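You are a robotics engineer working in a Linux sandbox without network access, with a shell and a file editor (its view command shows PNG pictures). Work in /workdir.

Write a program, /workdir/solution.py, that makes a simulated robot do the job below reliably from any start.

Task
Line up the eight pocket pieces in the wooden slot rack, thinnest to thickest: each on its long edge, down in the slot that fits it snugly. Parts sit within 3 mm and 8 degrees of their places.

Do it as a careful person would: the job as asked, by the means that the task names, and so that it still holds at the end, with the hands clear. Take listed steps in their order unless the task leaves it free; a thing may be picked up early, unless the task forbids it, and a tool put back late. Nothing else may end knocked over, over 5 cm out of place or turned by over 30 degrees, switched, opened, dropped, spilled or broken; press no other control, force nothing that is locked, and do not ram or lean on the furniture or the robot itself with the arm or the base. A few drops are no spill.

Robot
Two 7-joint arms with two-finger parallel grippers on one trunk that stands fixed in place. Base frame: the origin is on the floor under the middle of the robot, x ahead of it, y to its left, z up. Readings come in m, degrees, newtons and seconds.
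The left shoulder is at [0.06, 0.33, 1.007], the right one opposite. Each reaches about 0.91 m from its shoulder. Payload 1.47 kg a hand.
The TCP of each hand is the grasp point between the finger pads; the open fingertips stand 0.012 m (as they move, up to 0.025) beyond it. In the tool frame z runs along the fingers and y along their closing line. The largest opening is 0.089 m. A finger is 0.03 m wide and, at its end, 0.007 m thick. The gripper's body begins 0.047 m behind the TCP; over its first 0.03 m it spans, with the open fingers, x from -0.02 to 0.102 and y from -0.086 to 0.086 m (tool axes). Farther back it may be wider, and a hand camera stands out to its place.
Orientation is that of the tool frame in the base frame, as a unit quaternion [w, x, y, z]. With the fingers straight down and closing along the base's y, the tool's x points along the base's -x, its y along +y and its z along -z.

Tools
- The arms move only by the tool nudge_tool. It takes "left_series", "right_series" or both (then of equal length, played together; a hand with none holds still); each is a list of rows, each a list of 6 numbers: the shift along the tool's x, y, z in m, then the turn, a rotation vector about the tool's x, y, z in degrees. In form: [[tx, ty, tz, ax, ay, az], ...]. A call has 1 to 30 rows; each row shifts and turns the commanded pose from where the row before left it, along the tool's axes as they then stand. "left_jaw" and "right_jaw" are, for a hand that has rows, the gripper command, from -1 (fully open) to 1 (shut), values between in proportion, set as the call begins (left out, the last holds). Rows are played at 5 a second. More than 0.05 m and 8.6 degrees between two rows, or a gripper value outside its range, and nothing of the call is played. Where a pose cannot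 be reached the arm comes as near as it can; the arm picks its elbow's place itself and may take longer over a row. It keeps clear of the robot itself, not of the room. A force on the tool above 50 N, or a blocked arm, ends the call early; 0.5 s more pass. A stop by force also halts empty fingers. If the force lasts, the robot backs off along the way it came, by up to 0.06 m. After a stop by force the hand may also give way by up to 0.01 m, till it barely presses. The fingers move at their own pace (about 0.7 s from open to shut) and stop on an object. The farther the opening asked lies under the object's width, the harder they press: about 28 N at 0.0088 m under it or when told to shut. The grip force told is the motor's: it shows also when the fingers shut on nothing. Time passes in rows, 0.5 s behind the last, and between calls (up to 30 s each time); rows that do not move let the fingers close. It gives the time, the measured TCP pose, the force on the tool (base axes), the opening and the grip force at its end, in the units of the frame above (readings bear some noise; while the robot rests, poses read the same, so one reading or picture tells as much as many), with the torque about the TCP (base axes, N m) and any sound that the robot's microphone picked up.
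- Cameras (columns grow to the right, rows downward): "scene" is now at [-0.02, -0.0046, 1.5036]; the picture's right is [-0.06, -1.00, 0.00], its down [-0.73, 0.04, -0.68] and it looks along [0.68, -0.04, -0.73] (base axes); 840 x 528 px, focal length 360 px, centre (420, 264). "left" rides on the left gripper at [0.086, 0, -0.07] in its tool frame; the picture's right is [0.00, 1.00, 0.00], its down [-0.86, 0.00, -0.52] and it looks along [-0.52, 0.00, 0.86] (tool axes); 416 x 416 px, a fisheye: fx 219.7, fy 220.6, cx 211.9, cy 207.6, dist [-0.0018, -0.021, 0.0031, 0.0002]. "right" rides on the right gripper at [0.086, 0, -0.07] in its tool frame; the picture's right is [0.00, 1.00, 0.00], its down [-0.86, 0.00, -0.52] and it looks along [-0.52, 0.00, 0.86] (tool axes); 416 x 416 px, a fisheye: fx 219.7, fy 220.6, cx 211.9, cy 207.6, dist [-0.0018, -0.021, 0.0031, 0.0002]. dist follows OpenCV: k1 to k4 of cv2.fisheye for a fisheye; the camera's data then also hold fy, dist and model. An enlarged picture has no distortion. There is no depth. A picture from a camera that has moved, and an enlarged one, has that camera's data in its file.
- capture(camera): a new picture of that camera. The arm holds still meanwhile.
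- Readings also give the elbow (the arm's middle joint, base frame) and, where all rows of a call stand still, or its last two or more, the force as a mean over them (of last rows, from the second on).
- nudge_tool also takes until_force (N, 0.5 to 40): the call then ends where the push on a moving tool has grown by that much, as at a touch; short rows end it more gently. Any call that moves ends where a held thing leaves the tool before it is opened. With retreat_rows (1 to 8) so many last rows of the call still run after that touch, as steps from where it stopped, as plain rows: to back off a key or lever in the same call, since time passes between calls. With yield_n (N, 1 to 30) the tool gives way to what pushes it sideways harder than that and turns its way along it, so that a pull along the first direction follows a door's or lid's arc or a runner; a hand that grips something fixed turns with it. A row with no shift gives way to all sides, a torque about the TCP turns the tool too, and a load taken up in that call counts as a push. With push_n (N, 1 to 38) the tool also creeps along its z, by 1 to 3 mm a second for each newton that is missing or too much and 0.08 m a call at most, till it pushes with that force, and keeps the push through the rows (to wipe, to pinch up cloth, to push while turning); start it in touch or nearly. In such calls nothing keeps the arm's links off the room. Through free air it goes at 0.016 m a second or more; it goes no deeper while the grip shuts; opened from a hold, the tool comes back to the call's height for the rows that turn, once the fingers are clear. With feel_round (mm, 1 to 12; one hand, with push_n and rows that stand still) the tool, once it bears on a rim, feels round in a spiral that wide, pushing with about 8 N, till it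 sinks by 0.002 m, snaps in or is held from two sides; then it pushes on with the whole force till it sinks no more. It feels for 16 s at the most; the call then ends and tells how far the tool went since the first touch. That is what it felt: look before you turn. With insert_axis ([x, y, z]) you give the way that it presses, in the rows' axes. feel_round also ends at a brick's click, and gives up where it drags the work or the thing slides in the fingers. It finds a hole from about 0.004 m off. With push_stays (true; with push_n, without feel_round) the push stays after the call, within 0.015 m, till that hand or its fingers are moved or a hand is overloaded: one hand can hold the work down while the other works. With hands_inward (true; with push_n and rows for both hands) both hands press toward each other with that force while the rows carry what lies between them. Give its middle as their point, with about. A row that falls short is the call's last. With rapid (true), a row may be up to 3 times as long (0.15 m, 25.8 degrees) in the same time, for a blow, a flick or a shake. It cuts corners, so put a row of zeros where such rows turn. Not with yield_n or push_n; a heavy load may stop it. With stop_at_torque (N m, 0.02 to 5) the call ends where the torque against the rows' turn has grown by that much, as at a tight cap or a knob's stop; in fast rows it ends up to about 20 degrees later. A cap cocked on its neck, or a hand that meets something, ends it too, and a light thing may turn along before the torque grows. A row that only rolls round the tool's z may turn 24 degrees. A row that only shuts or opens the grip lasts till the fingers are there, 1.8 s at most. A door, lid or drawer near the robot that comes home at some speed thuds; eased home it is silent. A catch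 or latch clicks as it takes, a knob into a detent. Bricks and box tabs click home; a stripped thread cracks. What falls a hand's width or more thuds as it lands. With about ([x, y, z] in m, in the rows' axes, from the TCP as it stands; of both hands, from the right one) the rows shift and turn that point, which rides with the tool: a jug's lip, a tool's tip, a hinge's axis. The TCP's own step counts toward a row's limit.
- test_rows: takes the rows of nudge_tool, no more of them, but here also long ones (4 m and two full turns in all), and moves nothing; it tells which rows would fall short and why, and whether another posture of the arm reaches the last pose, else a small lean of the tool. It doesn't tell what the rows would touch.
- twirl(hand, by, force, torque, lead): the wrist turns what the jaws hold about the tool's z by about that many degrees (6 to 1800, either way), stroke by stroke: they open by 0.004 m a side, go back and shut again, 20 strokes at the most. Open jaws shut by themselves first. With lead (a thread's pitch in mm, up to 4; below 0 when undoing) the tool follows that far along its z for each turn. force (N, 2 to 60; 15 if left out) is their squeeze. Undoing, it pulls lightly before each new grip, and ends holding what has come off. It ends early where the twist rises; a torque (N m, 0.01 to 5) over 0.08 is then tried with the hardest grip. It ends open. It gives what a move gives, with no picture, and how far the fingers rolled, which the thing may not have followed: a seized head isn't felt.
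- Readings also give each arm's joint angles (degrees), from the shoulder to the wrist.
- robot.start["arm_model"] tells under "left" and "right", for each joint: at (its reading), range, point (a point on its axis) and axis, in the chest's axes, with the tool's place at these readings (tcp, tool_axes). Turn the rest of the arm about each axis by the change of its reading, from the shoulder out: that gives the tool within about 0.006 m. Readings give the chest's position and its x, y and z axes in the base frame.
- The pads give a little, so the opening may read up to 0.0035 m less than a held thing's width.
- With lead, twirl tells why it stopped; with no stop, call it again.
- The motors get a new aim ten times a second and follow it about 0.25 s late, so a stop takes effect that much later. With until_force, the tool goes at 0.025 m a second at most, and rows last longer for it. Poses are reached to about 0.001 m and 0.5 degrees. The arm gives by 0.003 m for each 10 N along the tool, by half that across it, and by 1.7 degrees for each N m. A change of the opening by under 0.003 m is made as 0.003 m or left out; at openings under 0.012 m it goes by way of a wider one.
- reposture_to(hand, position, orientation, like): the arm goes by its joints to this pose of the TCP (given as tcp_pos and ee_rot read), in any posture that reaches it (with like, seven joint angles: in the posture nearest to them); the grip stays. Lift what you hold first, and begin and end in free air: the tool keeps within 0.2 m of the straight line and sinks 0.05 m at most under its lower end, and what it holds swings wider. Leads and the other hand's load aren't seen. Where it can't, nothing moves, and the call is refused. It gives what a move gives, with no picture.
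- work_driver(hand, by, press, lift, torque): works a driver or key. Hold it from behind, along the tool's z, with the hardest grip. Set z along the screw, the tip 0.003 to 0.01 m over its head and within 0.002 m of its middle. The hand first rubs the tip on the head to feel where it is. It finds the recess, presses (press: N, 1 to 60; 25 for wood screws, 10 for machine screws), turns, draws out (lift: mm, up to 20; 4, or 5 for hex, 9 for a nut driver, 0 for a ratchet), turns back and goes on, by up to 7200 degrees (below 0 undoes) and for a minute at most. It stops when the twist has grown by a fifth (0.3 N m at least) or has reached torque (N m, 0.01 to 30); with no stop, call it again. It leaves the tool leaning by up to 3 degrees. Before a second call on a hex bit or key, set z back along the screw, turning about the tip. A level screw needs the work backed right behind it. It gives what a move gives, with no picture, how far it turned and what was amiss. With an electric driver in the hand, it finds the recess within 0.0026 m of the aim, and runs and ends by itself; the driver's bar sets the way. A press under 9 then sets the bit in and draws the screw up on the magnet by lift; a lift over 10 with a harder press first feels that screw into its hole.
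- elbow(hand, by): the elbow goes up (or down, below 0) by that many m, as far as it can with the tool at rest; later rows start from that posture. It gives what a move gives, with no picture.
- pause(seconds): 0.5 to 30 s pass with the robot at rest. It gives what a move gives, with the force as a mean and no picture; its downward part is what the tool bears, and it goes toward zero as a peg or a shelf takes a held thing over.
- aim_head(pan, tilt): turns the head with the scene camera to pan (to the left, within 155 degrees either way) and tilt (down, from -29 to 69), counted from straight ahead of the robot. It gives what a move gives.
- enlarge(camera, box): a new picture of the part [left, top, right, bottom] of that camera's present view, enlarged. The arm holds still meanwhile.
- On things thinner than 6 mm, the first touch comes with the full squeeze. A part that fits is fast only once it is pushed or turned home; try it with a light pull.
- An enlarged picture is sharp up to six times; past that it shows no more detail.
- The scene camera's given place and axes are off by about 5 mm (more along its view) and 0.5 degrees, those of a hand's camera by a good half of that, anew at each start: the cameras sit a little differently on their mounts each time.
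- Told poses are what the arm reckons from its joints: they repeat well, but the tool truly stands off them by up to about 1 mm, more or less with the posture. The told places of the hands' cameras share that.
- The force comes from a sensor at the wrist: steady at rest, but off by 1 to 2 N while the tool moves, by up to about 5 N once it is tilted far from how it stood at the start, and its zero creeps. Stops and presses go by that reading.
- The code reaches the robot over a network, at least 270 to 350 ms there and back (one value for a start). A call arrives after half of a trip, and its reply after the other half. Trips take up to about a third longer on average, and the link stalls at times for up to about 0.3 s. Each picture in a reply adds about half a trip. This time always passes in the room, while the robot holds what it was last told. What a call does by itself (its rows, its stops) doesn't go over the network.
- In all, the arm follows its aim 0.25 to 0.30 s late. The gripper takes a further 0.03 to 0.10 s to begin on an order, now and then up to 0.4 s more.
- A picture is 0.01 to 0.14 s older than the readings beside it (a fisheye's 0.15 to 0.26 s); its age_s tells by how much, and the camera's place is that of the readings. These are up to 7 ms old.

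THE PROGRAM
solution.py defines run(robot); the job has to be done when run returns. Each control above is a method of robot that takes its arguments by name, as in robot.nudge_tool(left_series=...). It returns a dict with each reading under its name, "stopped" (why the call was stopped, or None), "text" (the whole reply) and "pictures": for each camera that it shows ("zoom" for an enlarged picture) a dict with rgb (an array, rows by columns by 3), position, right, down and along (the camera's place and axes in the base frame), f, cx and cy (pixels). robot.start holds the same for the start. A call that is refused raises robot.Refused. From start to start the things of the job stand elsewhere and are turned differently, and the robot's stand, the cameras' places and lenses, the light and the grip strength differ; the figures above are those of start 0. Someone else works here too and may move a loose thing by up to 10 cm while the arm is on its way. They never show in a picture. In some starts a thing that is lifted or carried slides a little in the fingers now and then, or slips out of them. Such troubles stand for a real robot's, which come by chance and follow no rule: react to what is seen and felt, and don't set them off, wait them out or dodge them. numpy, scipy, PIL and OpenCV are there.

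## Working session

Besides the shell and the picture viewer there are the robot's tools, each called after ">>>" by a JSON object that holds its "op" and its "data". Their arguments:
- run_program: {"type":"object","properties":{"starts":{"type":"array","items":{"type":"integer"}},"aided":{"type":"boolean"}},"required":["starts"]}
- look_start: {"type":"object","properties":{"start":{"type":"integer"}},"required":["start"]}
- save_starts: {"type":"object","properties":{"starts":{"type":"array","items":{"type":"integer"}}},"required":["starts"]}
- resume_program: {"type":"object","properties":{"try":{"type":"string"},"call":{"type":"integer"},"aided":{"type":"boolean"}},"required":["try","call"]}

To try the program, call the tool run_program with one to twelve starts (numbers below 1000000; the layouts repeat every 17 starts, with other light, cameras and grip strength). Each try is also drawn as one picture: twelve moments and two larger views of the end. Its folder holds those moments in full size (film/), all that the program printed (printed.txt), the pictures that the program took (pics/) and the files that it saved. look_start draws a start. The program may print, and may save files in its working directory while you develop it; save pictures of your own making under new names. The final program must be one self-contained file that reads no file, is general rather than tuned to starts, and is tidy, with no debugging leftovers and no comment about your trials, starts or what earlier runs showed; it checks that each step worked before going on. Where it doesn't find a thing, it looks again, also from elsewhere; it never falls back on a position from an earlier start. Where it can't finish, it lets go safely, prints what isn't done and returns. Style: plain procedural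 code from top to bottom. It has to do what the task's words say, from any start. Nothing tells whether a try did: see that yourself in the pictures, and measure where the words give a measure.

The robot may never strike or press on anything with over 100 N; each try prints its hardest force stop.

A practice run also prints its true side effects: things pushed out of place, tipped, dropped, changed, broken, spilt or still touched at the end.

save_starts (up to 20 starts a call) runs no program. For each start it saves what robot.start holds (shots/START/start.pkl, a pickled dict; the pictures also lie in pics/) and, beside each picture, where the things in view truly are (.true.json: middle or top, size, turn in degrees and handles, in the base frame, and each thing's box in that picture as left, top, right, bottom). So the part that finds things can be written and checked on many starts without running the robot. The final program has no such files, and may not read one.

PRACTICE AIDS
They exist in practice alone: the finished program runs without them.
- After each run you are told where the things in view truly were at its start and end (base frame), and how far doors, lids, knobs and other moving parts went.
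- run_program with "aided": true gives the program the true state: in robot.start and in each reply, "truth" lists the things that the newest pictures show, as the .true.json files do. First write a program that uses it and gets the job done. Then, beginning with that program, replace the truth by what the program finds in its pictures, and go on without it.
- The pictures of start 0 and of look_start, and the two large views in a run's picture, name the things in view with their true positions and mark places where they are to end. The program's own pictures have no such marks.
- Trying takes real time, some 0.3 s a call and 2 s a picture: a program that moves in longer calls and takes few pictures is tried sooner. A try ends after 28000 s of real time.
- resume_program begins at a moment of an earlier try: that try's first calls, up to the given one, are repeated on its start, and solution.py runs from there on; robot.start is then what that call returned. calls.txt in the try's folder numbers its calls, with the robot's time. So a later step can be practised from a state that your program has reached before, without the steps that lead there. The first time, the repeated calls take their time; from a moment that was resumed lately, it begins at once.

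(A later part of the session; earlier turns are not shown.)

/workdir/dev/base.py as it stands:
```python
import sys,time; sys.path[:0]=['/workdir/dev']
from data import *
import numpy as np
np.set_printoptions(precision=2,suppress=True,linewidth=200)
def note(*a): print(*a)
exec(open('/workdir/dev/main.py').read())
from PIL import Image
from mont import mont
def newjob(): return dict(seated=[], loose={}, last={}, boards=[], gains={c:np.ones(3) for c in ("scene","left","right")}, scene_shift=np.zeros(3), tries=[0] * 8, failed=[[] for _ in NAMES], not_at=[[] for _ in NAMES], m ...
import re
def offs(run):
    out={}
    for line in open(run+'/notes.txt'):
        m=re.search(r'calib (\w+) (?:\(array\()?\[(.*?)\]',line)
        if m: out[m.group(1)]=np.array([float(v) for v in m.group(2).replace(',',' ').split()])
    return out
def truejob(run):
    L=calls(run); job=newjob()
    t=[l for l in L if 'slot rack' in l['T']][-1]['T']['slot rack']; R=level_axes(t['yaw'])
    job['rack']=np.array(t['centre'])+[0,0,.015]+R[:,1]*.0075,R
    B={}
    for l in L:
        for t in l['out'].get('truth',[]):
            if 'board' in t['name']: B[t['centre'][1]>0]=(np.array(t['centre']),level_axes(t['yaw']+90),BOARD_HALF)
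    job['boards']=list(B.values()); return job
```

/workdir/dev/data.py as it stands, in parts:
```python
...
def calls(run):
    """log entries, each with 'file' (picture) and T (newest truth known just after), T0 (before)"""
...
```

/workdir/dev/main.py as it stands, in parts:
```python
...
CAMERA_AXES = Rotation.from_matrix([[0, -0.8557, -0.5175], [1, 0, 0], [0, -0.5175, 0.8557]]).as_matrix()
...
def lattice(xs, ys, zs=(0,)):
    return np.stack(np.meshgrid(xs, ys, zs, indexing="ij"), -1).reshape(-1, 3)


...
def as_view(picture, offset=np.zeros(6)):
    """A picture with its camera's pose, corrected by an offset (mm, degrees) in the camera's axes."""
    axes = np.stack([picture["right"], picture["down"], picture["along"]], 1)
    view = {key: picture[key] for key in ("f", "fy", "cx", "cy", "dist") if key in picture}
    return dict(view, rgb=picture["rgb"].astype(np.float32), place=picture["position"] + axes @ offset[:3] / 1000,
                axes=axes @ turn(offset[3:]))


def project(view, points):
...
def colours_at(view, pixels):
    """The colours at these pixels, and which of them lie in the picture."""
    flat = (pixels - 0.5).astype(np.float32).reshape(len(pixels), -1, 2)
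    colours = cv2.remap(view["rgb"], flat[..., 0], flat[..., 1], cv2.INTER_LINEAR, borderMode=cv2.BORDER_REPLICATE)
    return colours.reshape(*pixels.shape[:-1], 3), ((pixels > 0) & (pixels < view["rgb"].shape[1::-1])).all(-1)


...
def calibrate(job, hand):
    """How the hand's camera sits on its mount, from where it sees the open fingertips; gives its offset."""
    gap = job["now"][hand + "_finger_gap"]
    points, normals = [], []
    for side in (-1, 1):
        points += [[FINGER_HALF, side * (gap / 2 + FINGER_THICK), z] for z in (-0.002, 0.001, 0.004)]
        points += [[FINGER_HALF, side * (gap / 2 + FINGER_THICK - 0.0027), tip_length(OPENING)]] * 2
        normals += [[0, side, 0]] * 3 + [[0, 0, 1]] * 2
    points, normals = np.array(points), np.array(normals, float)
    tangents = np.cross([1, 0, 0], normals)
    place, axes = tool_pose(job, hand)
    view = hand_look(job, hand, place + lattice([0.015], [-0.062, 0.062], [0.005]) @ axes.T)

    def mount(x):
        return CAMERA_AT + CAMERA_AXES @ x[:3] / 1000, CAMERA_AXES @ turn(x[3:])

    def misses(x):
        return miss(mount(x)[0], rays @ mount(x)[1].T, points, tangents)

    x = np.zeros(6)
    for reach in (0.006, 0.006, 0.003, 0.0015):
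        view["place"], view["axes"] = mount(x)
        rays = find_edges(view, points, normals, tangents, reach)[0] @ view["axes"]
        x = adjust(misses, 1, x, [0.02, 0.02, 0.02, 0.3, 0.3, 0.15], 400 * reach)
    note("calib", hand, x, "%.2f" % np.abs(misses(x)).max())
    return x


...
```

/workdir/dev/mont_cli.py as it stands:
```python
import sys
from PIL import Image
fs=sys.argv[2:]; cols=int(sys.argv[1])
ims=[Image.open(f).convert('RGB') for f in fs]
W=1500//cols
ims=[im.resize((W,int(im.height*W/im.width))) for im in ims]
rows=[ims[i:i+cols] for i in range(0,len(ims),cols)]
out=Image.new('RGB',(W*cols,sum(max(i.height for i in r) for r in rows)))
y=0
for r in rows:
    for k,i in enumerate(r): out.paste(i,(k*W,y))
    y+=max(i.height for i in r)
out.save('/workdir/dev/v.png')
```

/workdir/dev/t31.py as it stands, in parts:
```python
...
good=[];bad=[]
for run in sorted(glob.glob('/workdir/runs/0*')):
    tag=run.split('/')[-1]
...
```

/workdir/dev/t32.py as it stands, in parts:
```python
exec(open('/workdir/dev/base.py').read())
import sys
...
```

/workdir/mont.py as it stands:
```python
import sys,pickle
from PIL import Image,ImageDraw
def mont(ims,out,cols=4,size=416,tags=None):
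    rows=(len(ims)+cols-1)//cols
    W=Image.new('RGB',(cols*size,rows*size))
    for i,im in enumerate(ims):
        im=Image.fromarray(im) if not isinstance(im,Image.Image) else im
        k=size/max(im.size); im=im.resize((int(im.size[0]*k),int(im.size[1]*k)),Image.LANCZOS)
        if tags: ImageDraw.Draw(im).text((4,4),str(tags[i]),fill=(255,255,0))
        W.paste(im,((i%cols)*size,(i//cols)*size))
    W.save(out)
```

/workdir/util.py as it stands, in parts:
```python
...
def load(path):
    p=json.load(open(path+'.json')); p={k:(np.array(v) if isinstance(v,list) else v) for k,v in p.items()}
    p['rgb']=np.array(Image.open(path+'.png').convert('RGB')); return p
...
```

```bash
cd /workdir/dev && python - <<'E'
import pickle,numpy as np
np.set_printoptions(precision=4,suppress=True,linewidth=200)
L=pickle.load(open('/workdir/runs/029_start149/log.pkl','rb'))
import re
print(''.join(l for l in open('/workdir/runs/029_start149/notes.txt') if re.match(r'\[(3[2-9]|40)\]',l)))
for n in range(32,40):
    l=L[n]; o=l['out']; rows=np.array(l['args'].get('left_series',[[0]*6]))
    print(n+1,l['call'],len(rows),rows.sum(0),o.get('clock'),o.get('left_tcp_pos'),o.get('left_ee_rot'),o.get('left_joint angles'),o.get('stopped'))
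    print('    ',[t for t in o['text'].split('\n') if not t.startswith(('left_','right_','chest','head','clock'))])
E
```

```text
[32]   down [0.3  0.24 0.22] [-0.1, 0.7, 0.8]
[35]   seated? 7 1.00 0.91 -1.6 [0.71 0.53 0.  ] [ 0.3  -0.17  0.3 ]
[36]    NOT ARRIVED left [ 0.3  -1.03  5.94] [-0.09  0.05 -0.12] None
[37]    NOT ARRIVED left [-0.1   1.37 -5.66] [ 0.18 -0.09  0.1 ] None
[39]   touch 7 40 -2.0 True

33 nudge_tool 1 [0 0 0 0 0 0] 75.7 [0.6954, -0.1776, 0.8202] [0.032, 0.935, -0.083, 0.342] [40.6, 62.6, 1.2, 58.2, -43.4, 30.2, 63.3] None
     ["left joints allow a turn about the tool's z of: [240.0, -150.0]"]
34 nudge_tool 4 [ 0.0387  0.0002 -0.0458  0.      0.      0.    ] 77.4 [0.6942, -0.1778, 0.8796] [0.031, 0.935, -0.083, 0.342] [40.0, 56.8, 3.3, 59.3, -41.1, 34.7, 59.1] None
     ["left joints allow a turn about the tool's z of: [240.0, -150.0]"]
35 enlarge 1 [0 0 0 0 0 0] None None None None None
     ['2.45 times; it has an f, cx and cy of its own']
36 nudge_tool 2 [ 0.0015  0.0001  0.0375  0.0031 -0.1946  0.2029] 79.5 [0.7201, -0.1834, 0.8583] [0.032, 0.936, -0.084, 0.341] [39.3, 67.4, 4.5, 44.3, -38.4, 38.1, 53.9] None
     ["left joints allow a turn about the tool's z of: [230.0, -130.0]"]
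37 nudge_tool 2 [-0.0042 -0.001   0.0042  0.0912 -0.0486  0.1244] 80.8 [0.7197, -0.181, 0.8467] [0.029, 0.936, -0.085, 0.34] [39.3, 67.7, 4.1, 45.3, -38.8, 37.1, 54.6] None
     ["left joints allow a turn about the tool's z of: [230.0, -130.0]"]
38 nudge_tool 2 [-0.0176  0.0013 -0.0221 -0.1818  0.0913 -0.0964] 82.8 [0.692, -0.1774, 0.8512] [0.029, 0.936, -0.085, 0.34] [40.7, 58.9, 1.9, 59.8, -41.6, 32.5, 60.9] None
     ["left joints allow a turn about the tool's z of: [240.0, -150.0]"]
39 nudge_tool 6 [-0.0163 -0.      0.0196 -0.0727  0.0365 -0.0386] 85.1 [0.6928, -0.1778, 0.8324] [0.032, 0.935, -0.084, 0.342] [41.1, 60.8, 0.7, 59.6, -42.2, 30.4, 62.5] stopped in row 6 (left hand): the force on the tool changed by as much as was asked; the commanded pose now lies on the row's line, as far along as the tool got
     ["left joints allow a turn about the tool's z of: [240.0, -150.0]", "stopped in row 6 (left hand): the force on the tool changed by as much as was asked; the commanded pose now lies on the row's line, as far along as the tool got"]
40 nudge_tool 3 [ 0.0258  0.0001 -0.0306  0.      0.      0.    ] 87.3 [0.6917, -0.1783, 0.8735] [0.033, 0.935, -0.084, 0.342] [40.7, 56.8, 2.1, 60.3, -40.6, 33.5, 59.7] None
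     ["left joints allow a turn about the tool's z of: [240.0, -150.0]"]
```

```bash
cd /workdir && grep -E "calib|measure [0256] |fit_rack|FEEL" runs/029_start153/notes.txt | head -44 | cut -c1-150; grep -h calib runs/029_start1{42,43,44,46}/notes.txt; cat runs/029_start153/pics/*.json | head -0; ls runs/029_start153/pics | grep png | sed -n '1,12p;$p' | tr '\n' ' '
```

```text
[9] calib right [-0.85  1.84 -4.29  0.28  0.   -0.54] 1.04
[11] calib right [-1.92 -2.08  4.04  0.08 -0.09 -2.28] 0.08
[13] calib right [-5.84 -1.05 -1.67  0.09 -0.15 -4.55] 0.73
[15] calib right [ 3.06 -2.07  4.16  0.06  0.13  2.96] 0.06
[17] calib right [ 0.9   1.16 -1.67  0.18  0.22  0.93] 0.57
[21] calib left [-0.69  1.22  2.34 -0.05  0.03 -0.08] 0.08
[23] calib left [-0.59  1.28  2.33 -0.   -0.01 -0.06] 0.01
[25] fit_rack 1.00 [0.23 0.64 0.99 0.64 0.6 ] 48 48 208 208
[35] fit_rack 1.00 [-0.11 -0.16  0.1  -0.01  0.  ] 8 8 37 37
[55] fit_rack 1.00 [-0.47  0.2   0.45  0.1   0.  ] 15 15 68 68
[76] fit_rack 0.91 [-0.25  0.4   0.46 -0.01  0.01] 9 11 53 53
[96] fit_rack 1.00 [ 0.2  -0.49  0.72  0.02  0.01] 15 15 68 68
[110]   measure 0 1 0.88 0.77 0.3 [ 640.28 -305.99  781.  ] up 7
[112]   measure 0 2 1.00 0.89 1.4 [ 639.59 -309.25  781.  ] up 7
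[118] fit_rack 1.00 [-3.52 -1.12  0.02  0.    0.  ] 3 3 10 10
[123]   FEEL [-2.87  0.7   2.16] stopped in row 1 (right hand): it sank and bears again, or is held from two sides; the commanded pose is now the meas
[147]   measure 2 1 0.92 0.79 -0.5 [ 734.75 -219.51  781.5 ] up 171
[149]   measure 2 2 0.94 0.85 0.2 [ 734.83 -219.44  781.5 ] up 171
[155] fit_rack 0.86 [ 2.02  0.19  0.03 -0.01  0.  ] 3 3 10 14
[167]   measure 5 1 0.95 0.68 0.2 [ 732.52 -307.54  782.5 ] up 170
[169]   measure 5 2 0.93 0.65 5.0 [ 731.95 -309.61  782.5 ] up 170
[175] fit_rack 0.60 [ 0.25 -2.22  0.07 -0.07  0.  ] 6 9 22 42
[177] fit_rack 0.56 [ 2.9  -6.33  2.86  0.18  0.07] 7 14 40 65
[179] fit_rack 0.62 [-0.53 -1.64  0.07  0.23  0.  ] 6 9 24 42
[194]   measure 6 1 0.95 0.56 0.9 [ 644.13 -216.87  785.  ] up 2
[196]   measure 6 2 0.85 0.91 8.3 [ 643.74 -218.4   785.  ] up 2
[202] fit_rack 0.75 [-0.53  4.66  0.01  0.01  0.  ] 3 3 8 16
[209]   FEEL [-2.44 -3.73  1.83] stopped in row 1 (right hand): it sank and bears again, or is held from two sides; the commanded pose is now the meas
[221]   measure 6 1 0.96 0.83 -0.9 [683.84 -34.88 807.43] up 9
[223]   measure 6 2 0.99 0.92 0.1 [685.81 -33.39 807.43] up 8
[229] fit_rack 0.88 [ 0.35 -1.51  0.01  0.02  0.  ] 3 3 12 16
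[236]   FEEL [ 0.37 -3.32 12.03] stopped in row 1 (right hand): it sank and bears again, or is held from two sides; the commanded pose is now the meas
[239] fit_rack 0.75 [-0.39 -0.65  0.03  0.    0.  ] 3 3 8 16
[246]   FEEL [ 2.05 -2.11 11.61] None
[259]   measure 6 1 0.92 0.56 1.0 [ 685.74 -219.42  785.  ] up -0
[261]   measure 6 2 0.94 0.86 7.2 [ 684.34 -220.11  785.  ] up -0
[267] fit_rack 0.75 [-0.34  0.8   0.03 -0.01  0.  ] 3 3 8 16
[272]   FEEL [-2.47 -2.26  1.71] stopped in row 1 (right hand): it sank and bears again, or is held from two sides; the commanded pose is now the meas
[284]   measure 6 1 0.98 0.83 -1.0 [683.6  -34.85 807.45] up 9
[286]   measure 6 2 0.98 0.91 0.3 [684.62 -33.63 807.45] up 8
[292] fit_rack 0.75 [ 0.18 -0.25  0.03  0.01  0.  ] 3 3 8 16
[299]   FEEL [-0.21 -2.02 12.01] None
[303] fit_rack 0.75 [-0.49 -0.2   0.03 -0.    0.  ] 3 3 8 16
[327]   measure 6 1 0.90 0.56 0.9 [ 687.15 -217.19  785.  ] up 1
[9] calib right [-0.38 -2.75  3.14  0.05  0.01 -0.  ] 0.02
[11] calib right [-0.4  -2.71  3.1   0.07  0.02  0.  ] 0.05
[16] calib left [ 1.19 -1.17  3.92  0.03  0.05  0.55] 0.01
[18] calib left [ 1.28 -1.16  3.95  0.04  0.05  0.59] 0.02
[9] calib right [ 0.63  0.59  1.64 -0.    0.01 -0.06] 0.01
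[11] calib right [ 0.57  0.61  1.64  0.    0.02 -0.07] 0.01
[15] calib left [ 0.92  1.39  1.51 -0.01  0.02  0.07] 0.01
[17] calib left [0.98 1.4  1.58 0.   0.02 0.11] 0.01
[9] calib right [-0.35  2.88  4.28  0.01 -0.    0.1 ] 0.02
[11] calib right [-0.35  2.9   4.25  0.01  0.    0.11] 0.02
[15] calib left [ 1.21 -0.83 -1.29  0.   -0.01 -0.26] 0.01
[17] calib left [ 1.24 -0.84 -1.24 -0.01 -0.02 -0.24] 0.03
[9] calib right [ 1.4  -0.23 -2.6  -0.    0.02 -0.06] 0.01
[11] calib right [ 1.41 -0.24 -2.62 -0.    0.01 -0.06] 0.00
[15] calib left [-0.95  3.   -4.96 -0.03 -0.03 -0.05] 0.02
[17] calib left [-0.94  3.   -4.96 -0.02 -0.04 -0.05] 0.03
000_left.png 000_right.png 000_scene.png 002_scene.png 006_zoom.png 007_zoom.png 008_zoom.png 011_zoom.png 013_zoom.png 016_zoom.png 018_zoom.png 021_zoom.png 836_zoom.png 
```

```bash
cd /workdir && ls runs/029_start153/pics | grep png | sed -n '8,16p' | tr '\n' ' '; python dev/mont_cli.py 3 $(ls runs/029_start153/pics/*.png | sed -n '8,13p'); grep -h calib runs/0[12]*/notes.txt | wc -l; for r in runs/01[89]* runs/02*; do n=$(grep -c calib $r/notes.txt); [ $n -gt 4 ] && echo $r $n; done
```

```text
011_zoom.png 013_zoom.png 016_zoom.png 018_zoom.png 021_zoom.png 027_zoom.png 029_zoom.png 032_left.png 034_zoom.png 374
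runs/018_start107 5
runs/019_start126 6
runs/023_start131 5
runs/023_start133 5
runs/023_start134 5
runs/023_start135 5
runs/023_start136 6
runs/023_start139 6
runs/025_start1 6
runs/028_start1 7
runs/029_start150 6
runs/029_start153 7grep: runs/022_start29/notes.txt: No such file or directory
bash: [: -gt: unary operator expected
```

View /workdir/dev/v.png

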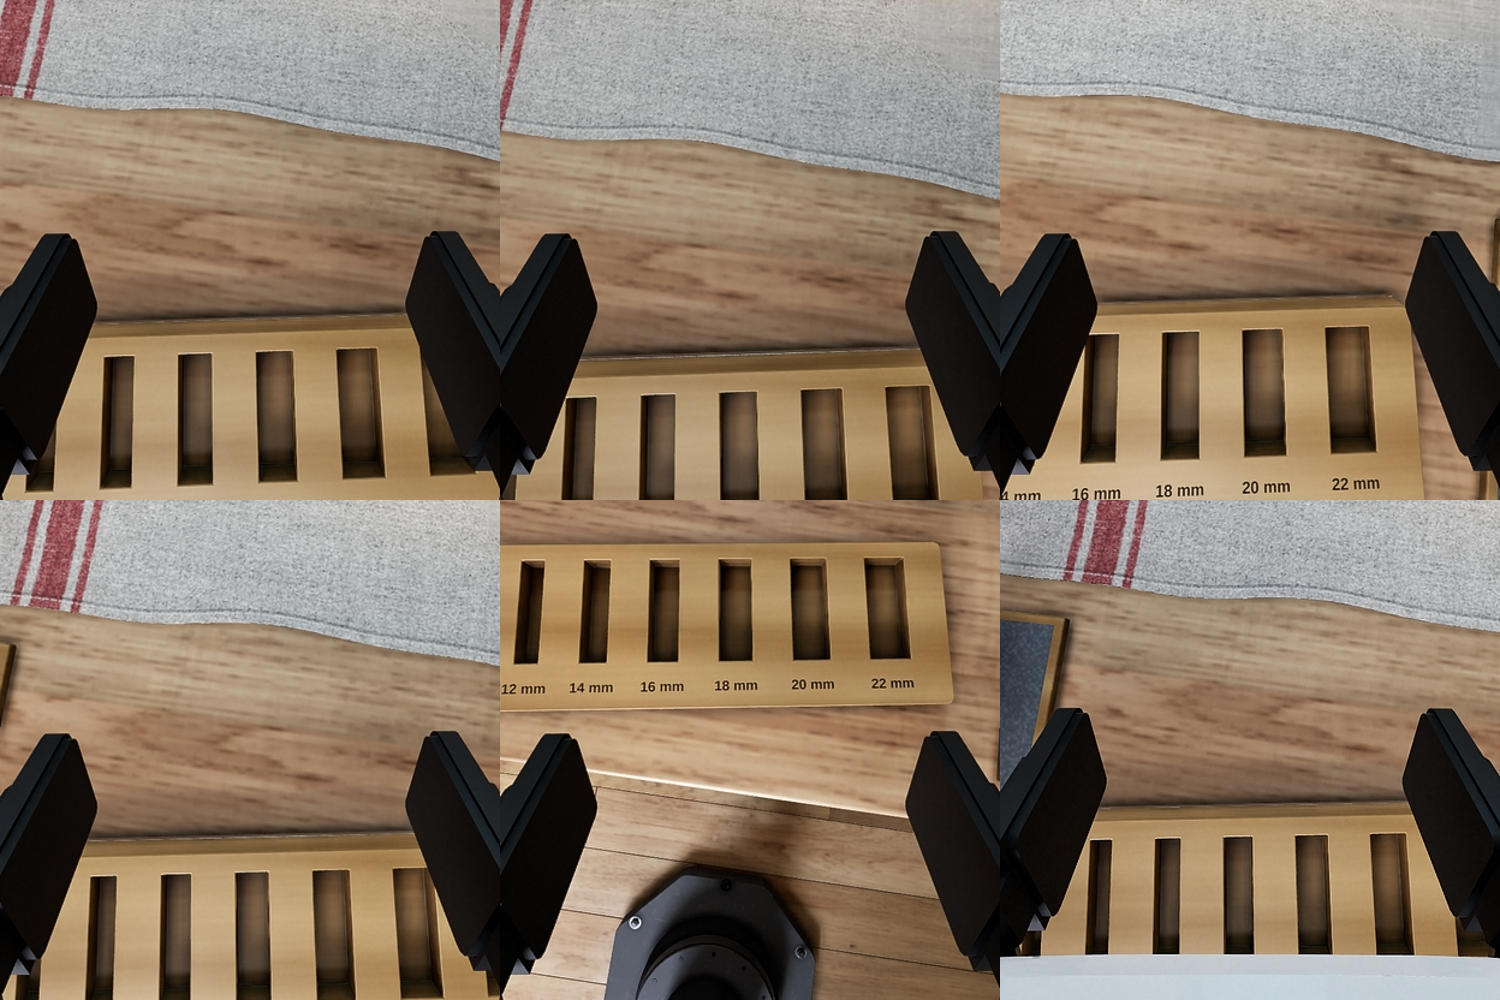

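```bash
cd /workdir/dev && cat > t33.py <<'E'
import sys
exec(open('/workdir/dev/base.py').read().replace("dev/main.py","dev/"+sys.argv[1]))
import pickle
RES=[]
note=lambda *a:RES.append(a[-1])
def cases():
    for run in sorted(glob.glob('/workdir/runs/0*')):
        if int(run.split('/')[-1][:3])<18 or not glob.glob(run+'/notes.txt'): continue
        L=calls(run)
        if len(glob.glob(run+'/pics/*.png'))-3!=sum(l['call'] in('capture','enlarge') for l in L): 
            pass
        for line in open(run+'/notes.txt'):
            m=re.match(r'\[(\d+)\] calib (\w+) \[(.*?)\]',line)
            if m and 'file' in L[int(m[1])-1]:
                n=int(m[1]); yield run.split('/')[-1],m[2],L[n-1]['file'],L[n-2]['out']
out={}
for run,hand,f,now in cases():
    v=as_view(load(f))
    if v['rgb'].shape[0]!=416: continue
    hand_look=lambda *a:dict(v)
    x=calibrate(dict(now=now),hand); out.setdefault((run,hand),[]).append((x,float(RES[-1])))
bad=0;n=0;X=[]
for k,r in out.items():
    xs=np.array([x for x,_ in r]); d=np.linalg.norm((xs-np.median(xs,0))*[1,1,1,2,2,2],axis=1); n+=len(r)
    first=np.linalg.norm((xs[0]-xs[-1])*[1,1,1,2,2,2])
    if d.max()>0.4 or first>0.4: bad+=1; print(k,d.round(2),[e for _,e in r],xs[d.argmin()])
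    X.append(xs[d.argmin()])
print(len(out),n,bad); X=np.array(X); print(X.std(0),np.abs(X).max(0))
E
python t33.py main.py
```

```text
('018_start107', 'right') [0.67 0.01 0.03] [0.8, 0.01, 0.02] [ 1.65  1.85  2.61 -0.    0.01  0.09]
('019_start126', 'left') [0.46 0.21 9.83 0.21] [0.33, 0.03, 0.72, 0.01] [-2.48  0.6   3.94  0.02 -0.02  0.1 ]
('023_start131', 'right') [1.25 0.01 0.04] [0.02, 0.02, 0.02] [-1.63  1.   -1.35 -0.03 -0.01  0.07]
('023_start134', 'right') [0.4  0.02 0.08] [0.01, 0.04, 0.02] [ 1.22 -0.78  0.54  0.02 -0.01 -0.17]
('023_start135', 'right') [1.03 0.   0.06] [0.53, 0.01, 0.05] [ 0.28 -3.44  2.5   0.04  0.   -0.1 ]
('023_start136', 'left') [0.65 0.56 4.47 0.54] [0.74, 0.03, 0.22, 0.01] [-0.15 -1.09 -1.54  0.02 -0.    0.09]
('023_start139', 'right') [3.1  0.07 0.01] [0.03, 0.01, 0.02] [-3.98  1.32  6.43 -0.   -0.06 -0.03]
('023_start139', 'left') [5.85 0.08 0.05] [0.08, 0.03, 0.02] [-3.96 -1.79  5.13  0.03 -0.06 -0.01]
('025_start1', 'right') [0.45 0.29 6.03 0.3 ] [0.61, 0.01, 0.93, 0.01] [ 1.47 -1.72  2.12  0.02  0.02 -0.2 ]
('028_start1', 'right') [0.64 5.29 5.65 0.08 0.09] [0.54, 0.04, 0.9, 0.01, 0.01] [ 1.51 -1.71  2.1   0.02  0.02 -0.17]
('029_start150', 'right') [11.    1.21  0.33  0.37] [1.08, 0.01, 0.01, 0.01] [ 0.4  -4.16 -2.02  0.03 -0.02 -0.14]
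('029_start153', 'right') [3.92 6.86 9.46 9.97 4.09] [1.04, 0.08, 0.73, 0.06, 0.57] [-0.85  1.84 -4.29  0.28  0.   -0.54]
144 309 12
[1.59 1.75 3.3  0.03 0.02 0.16] [5.18 4.16 7.91 0.28 0.07 0.55]
```

```bash
cd /workdir/dev && python - <<'E'
s=open('main.py').read()
old='''    x = np.zeros(6)
    for reach in (0.006, 0.006, 0.003, 0.0015):
        view["place"], view["axes"] = mount(x)
'''
new='''    # The fit begins at the shift that best puts the outline between the dark fingers and what lies behind them.
    span = np.arange(-10, 10.5, 1.0)
    shifts, astride = lattice(span, span, 1.5 * span), points + np.multiply.outer([-0.001, 0.001], normals)
    view["place"], view["axes"] = mount(np.zeros(6))
    colours = colours_at(view, project(view, astride - (shifts @ CAMERA_AXES.T / 1000)[:, None, None]))[0]
    inner, outer = np.log(colours.mean(-1) + 20).transpose(1, 0, 2)
    x = np.r_[shifts[np.tanh(outer - inner).sum(1).argmax()], 0, 0, 0]
    for reach in (0.002, 0.0015, 0.001):
        view["place"], view["axes"] = mount(x)
'''
assert old in s
open('main_c.py','w').write(s.replace(old,new))
E
time python t33.py main_c.py
```

```text
('018_start109', 'left') [5.34 5.34] [0.02, 0.01] [ 0.92 -0.36 -7.12 -0.02  0.   -0.03]
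('019_start109', 'left') [5.34 5.34] [0.02, 0.01] [ 0.87  1.79  3.33  0.   -0.01  0.06]
('019_start126', 'left') [0.44 0.13 2.89 0.15] [0.34, 0.03, 0.51, 0.01] [-2.44  0.62  3.96  0.03 -0.03  0.12]
('023_start131', 'right') [1.25 0.01 0.04] [0.02, 0.02, 0.02] [-1.63  1.   -1.35 -0.03 -0.01  0.07]
('023_start134', 'right') [0.4  0.02 0.08] [0.01, 0.05, 0.02] [ 1.21 -0.78  0.54  0.02 -0.01 -0.17]
('023_start135', 'right') [0.87 0.   0.06] [0.48, 0.01, 0.05] [ 0.28 -3.44  2.51  0.04  0.   -0.1 ]
('023_start136', 'left') [1.06 0.11 9.93 0.05] [0.58, 0.03, 0.02, 0.01] [-0.15 -1.08 -1.54  0.02  0.    0.1 ]
('023_start139', 'left') [0.68 0.06 0.07] [0.01, 0.03, 0.02] [-4.01 -1.75  5.18  0.05 -0.05 -0.03]
('025_start1', 'right') [0.39 0.17 5.65 0.11] [0.59, 0.01, 0.01, 0.01] [ 1.55 -1.72  2.11  0.02  0.02 -0.15]
('028_start1', 'right') [0.44 0.07 5.63 0.02 0.01] [0.56, 0.01, 0.01, 0.01, 0.01] [ 1.52 -1.71  2.1   0.02  0.02 -0.18]
('029_start150', 'right') [0.09 1.34 0.01 0.04] [0.01, 0.01, 0.01, 0.01] [ 0.4  -4.16 -2.03  0.03 -0.02 -0.14]
144 309 11
[1.6  1.76 3.37 0.02 0.02 0.16] [5.18 4.16 7.91 0.05 0.06 0.55]
real	0m13.411s
user	0m11.936s
sys	0m1.282s
```

```bash
cd /workdir/dev && cat > t34.py <<'E'
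import sys; sys.argv=['x','main_c.py']
exec(open('t33.py').read().split("out={}\nfor run")[0])
C={}
for run,hand,f,now in cases(): C.setdefault((run,hand),[]).append(f)
fs=[C['019_start109','left'][0],C['019_start109','left'][1],C['019_start126','left'][2],C['023_start136','left'][2],C['025_start1','right'][2],C['029_start150','right'][1],C['023_start131','right'][0],C['023_start135','right'][0]]
import os; os.system('python mont_cli.py 4 '+' '.join(f+'.png' for f in fs))
E
python t34.py; grep calib ../runs/019_start109/notes.txt ../runs/018_start109/notes.txt
```

```text
../runs/019_start109/notes.txt:[9] calib right [ 2.13  0.47  0.37 -0.    0.03  0.06] 0.01
../runs/019_start109/notes.txt:[11] calib right [ 2.18  0.52  0.3  -0.    0.02  0.11] 0.01
../runs/019_start109/notes.txt:[15] calib left [ 0.87  1.79  3.33  0.   -0.01  0.06] 0.02
../runs/019_start109/notes.txt:[17] calib left [ 0.9   1.78  3.37  0.   -0.01  0.09] 0.02
../runs/018_start109/notes.txt:[9] calib right [ 2.11  0.47  0.37 -0.    0.03  0.05] 0.00
../runs/018_start109/notes.txt:[11] calib right [ 2.14  0.51  0.33 -0.    0.02  0.08] 0.01
../runs/018_start109/notes.txt:[15] calib left [ 0.89  1.78  3.33 -0.   -0.    0.08] 0.01
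../runs/018_start109/notes.txt:[17] calib left [ 0.9   1.77  3.38 -0.    0.    0.1 ] 0.02
```

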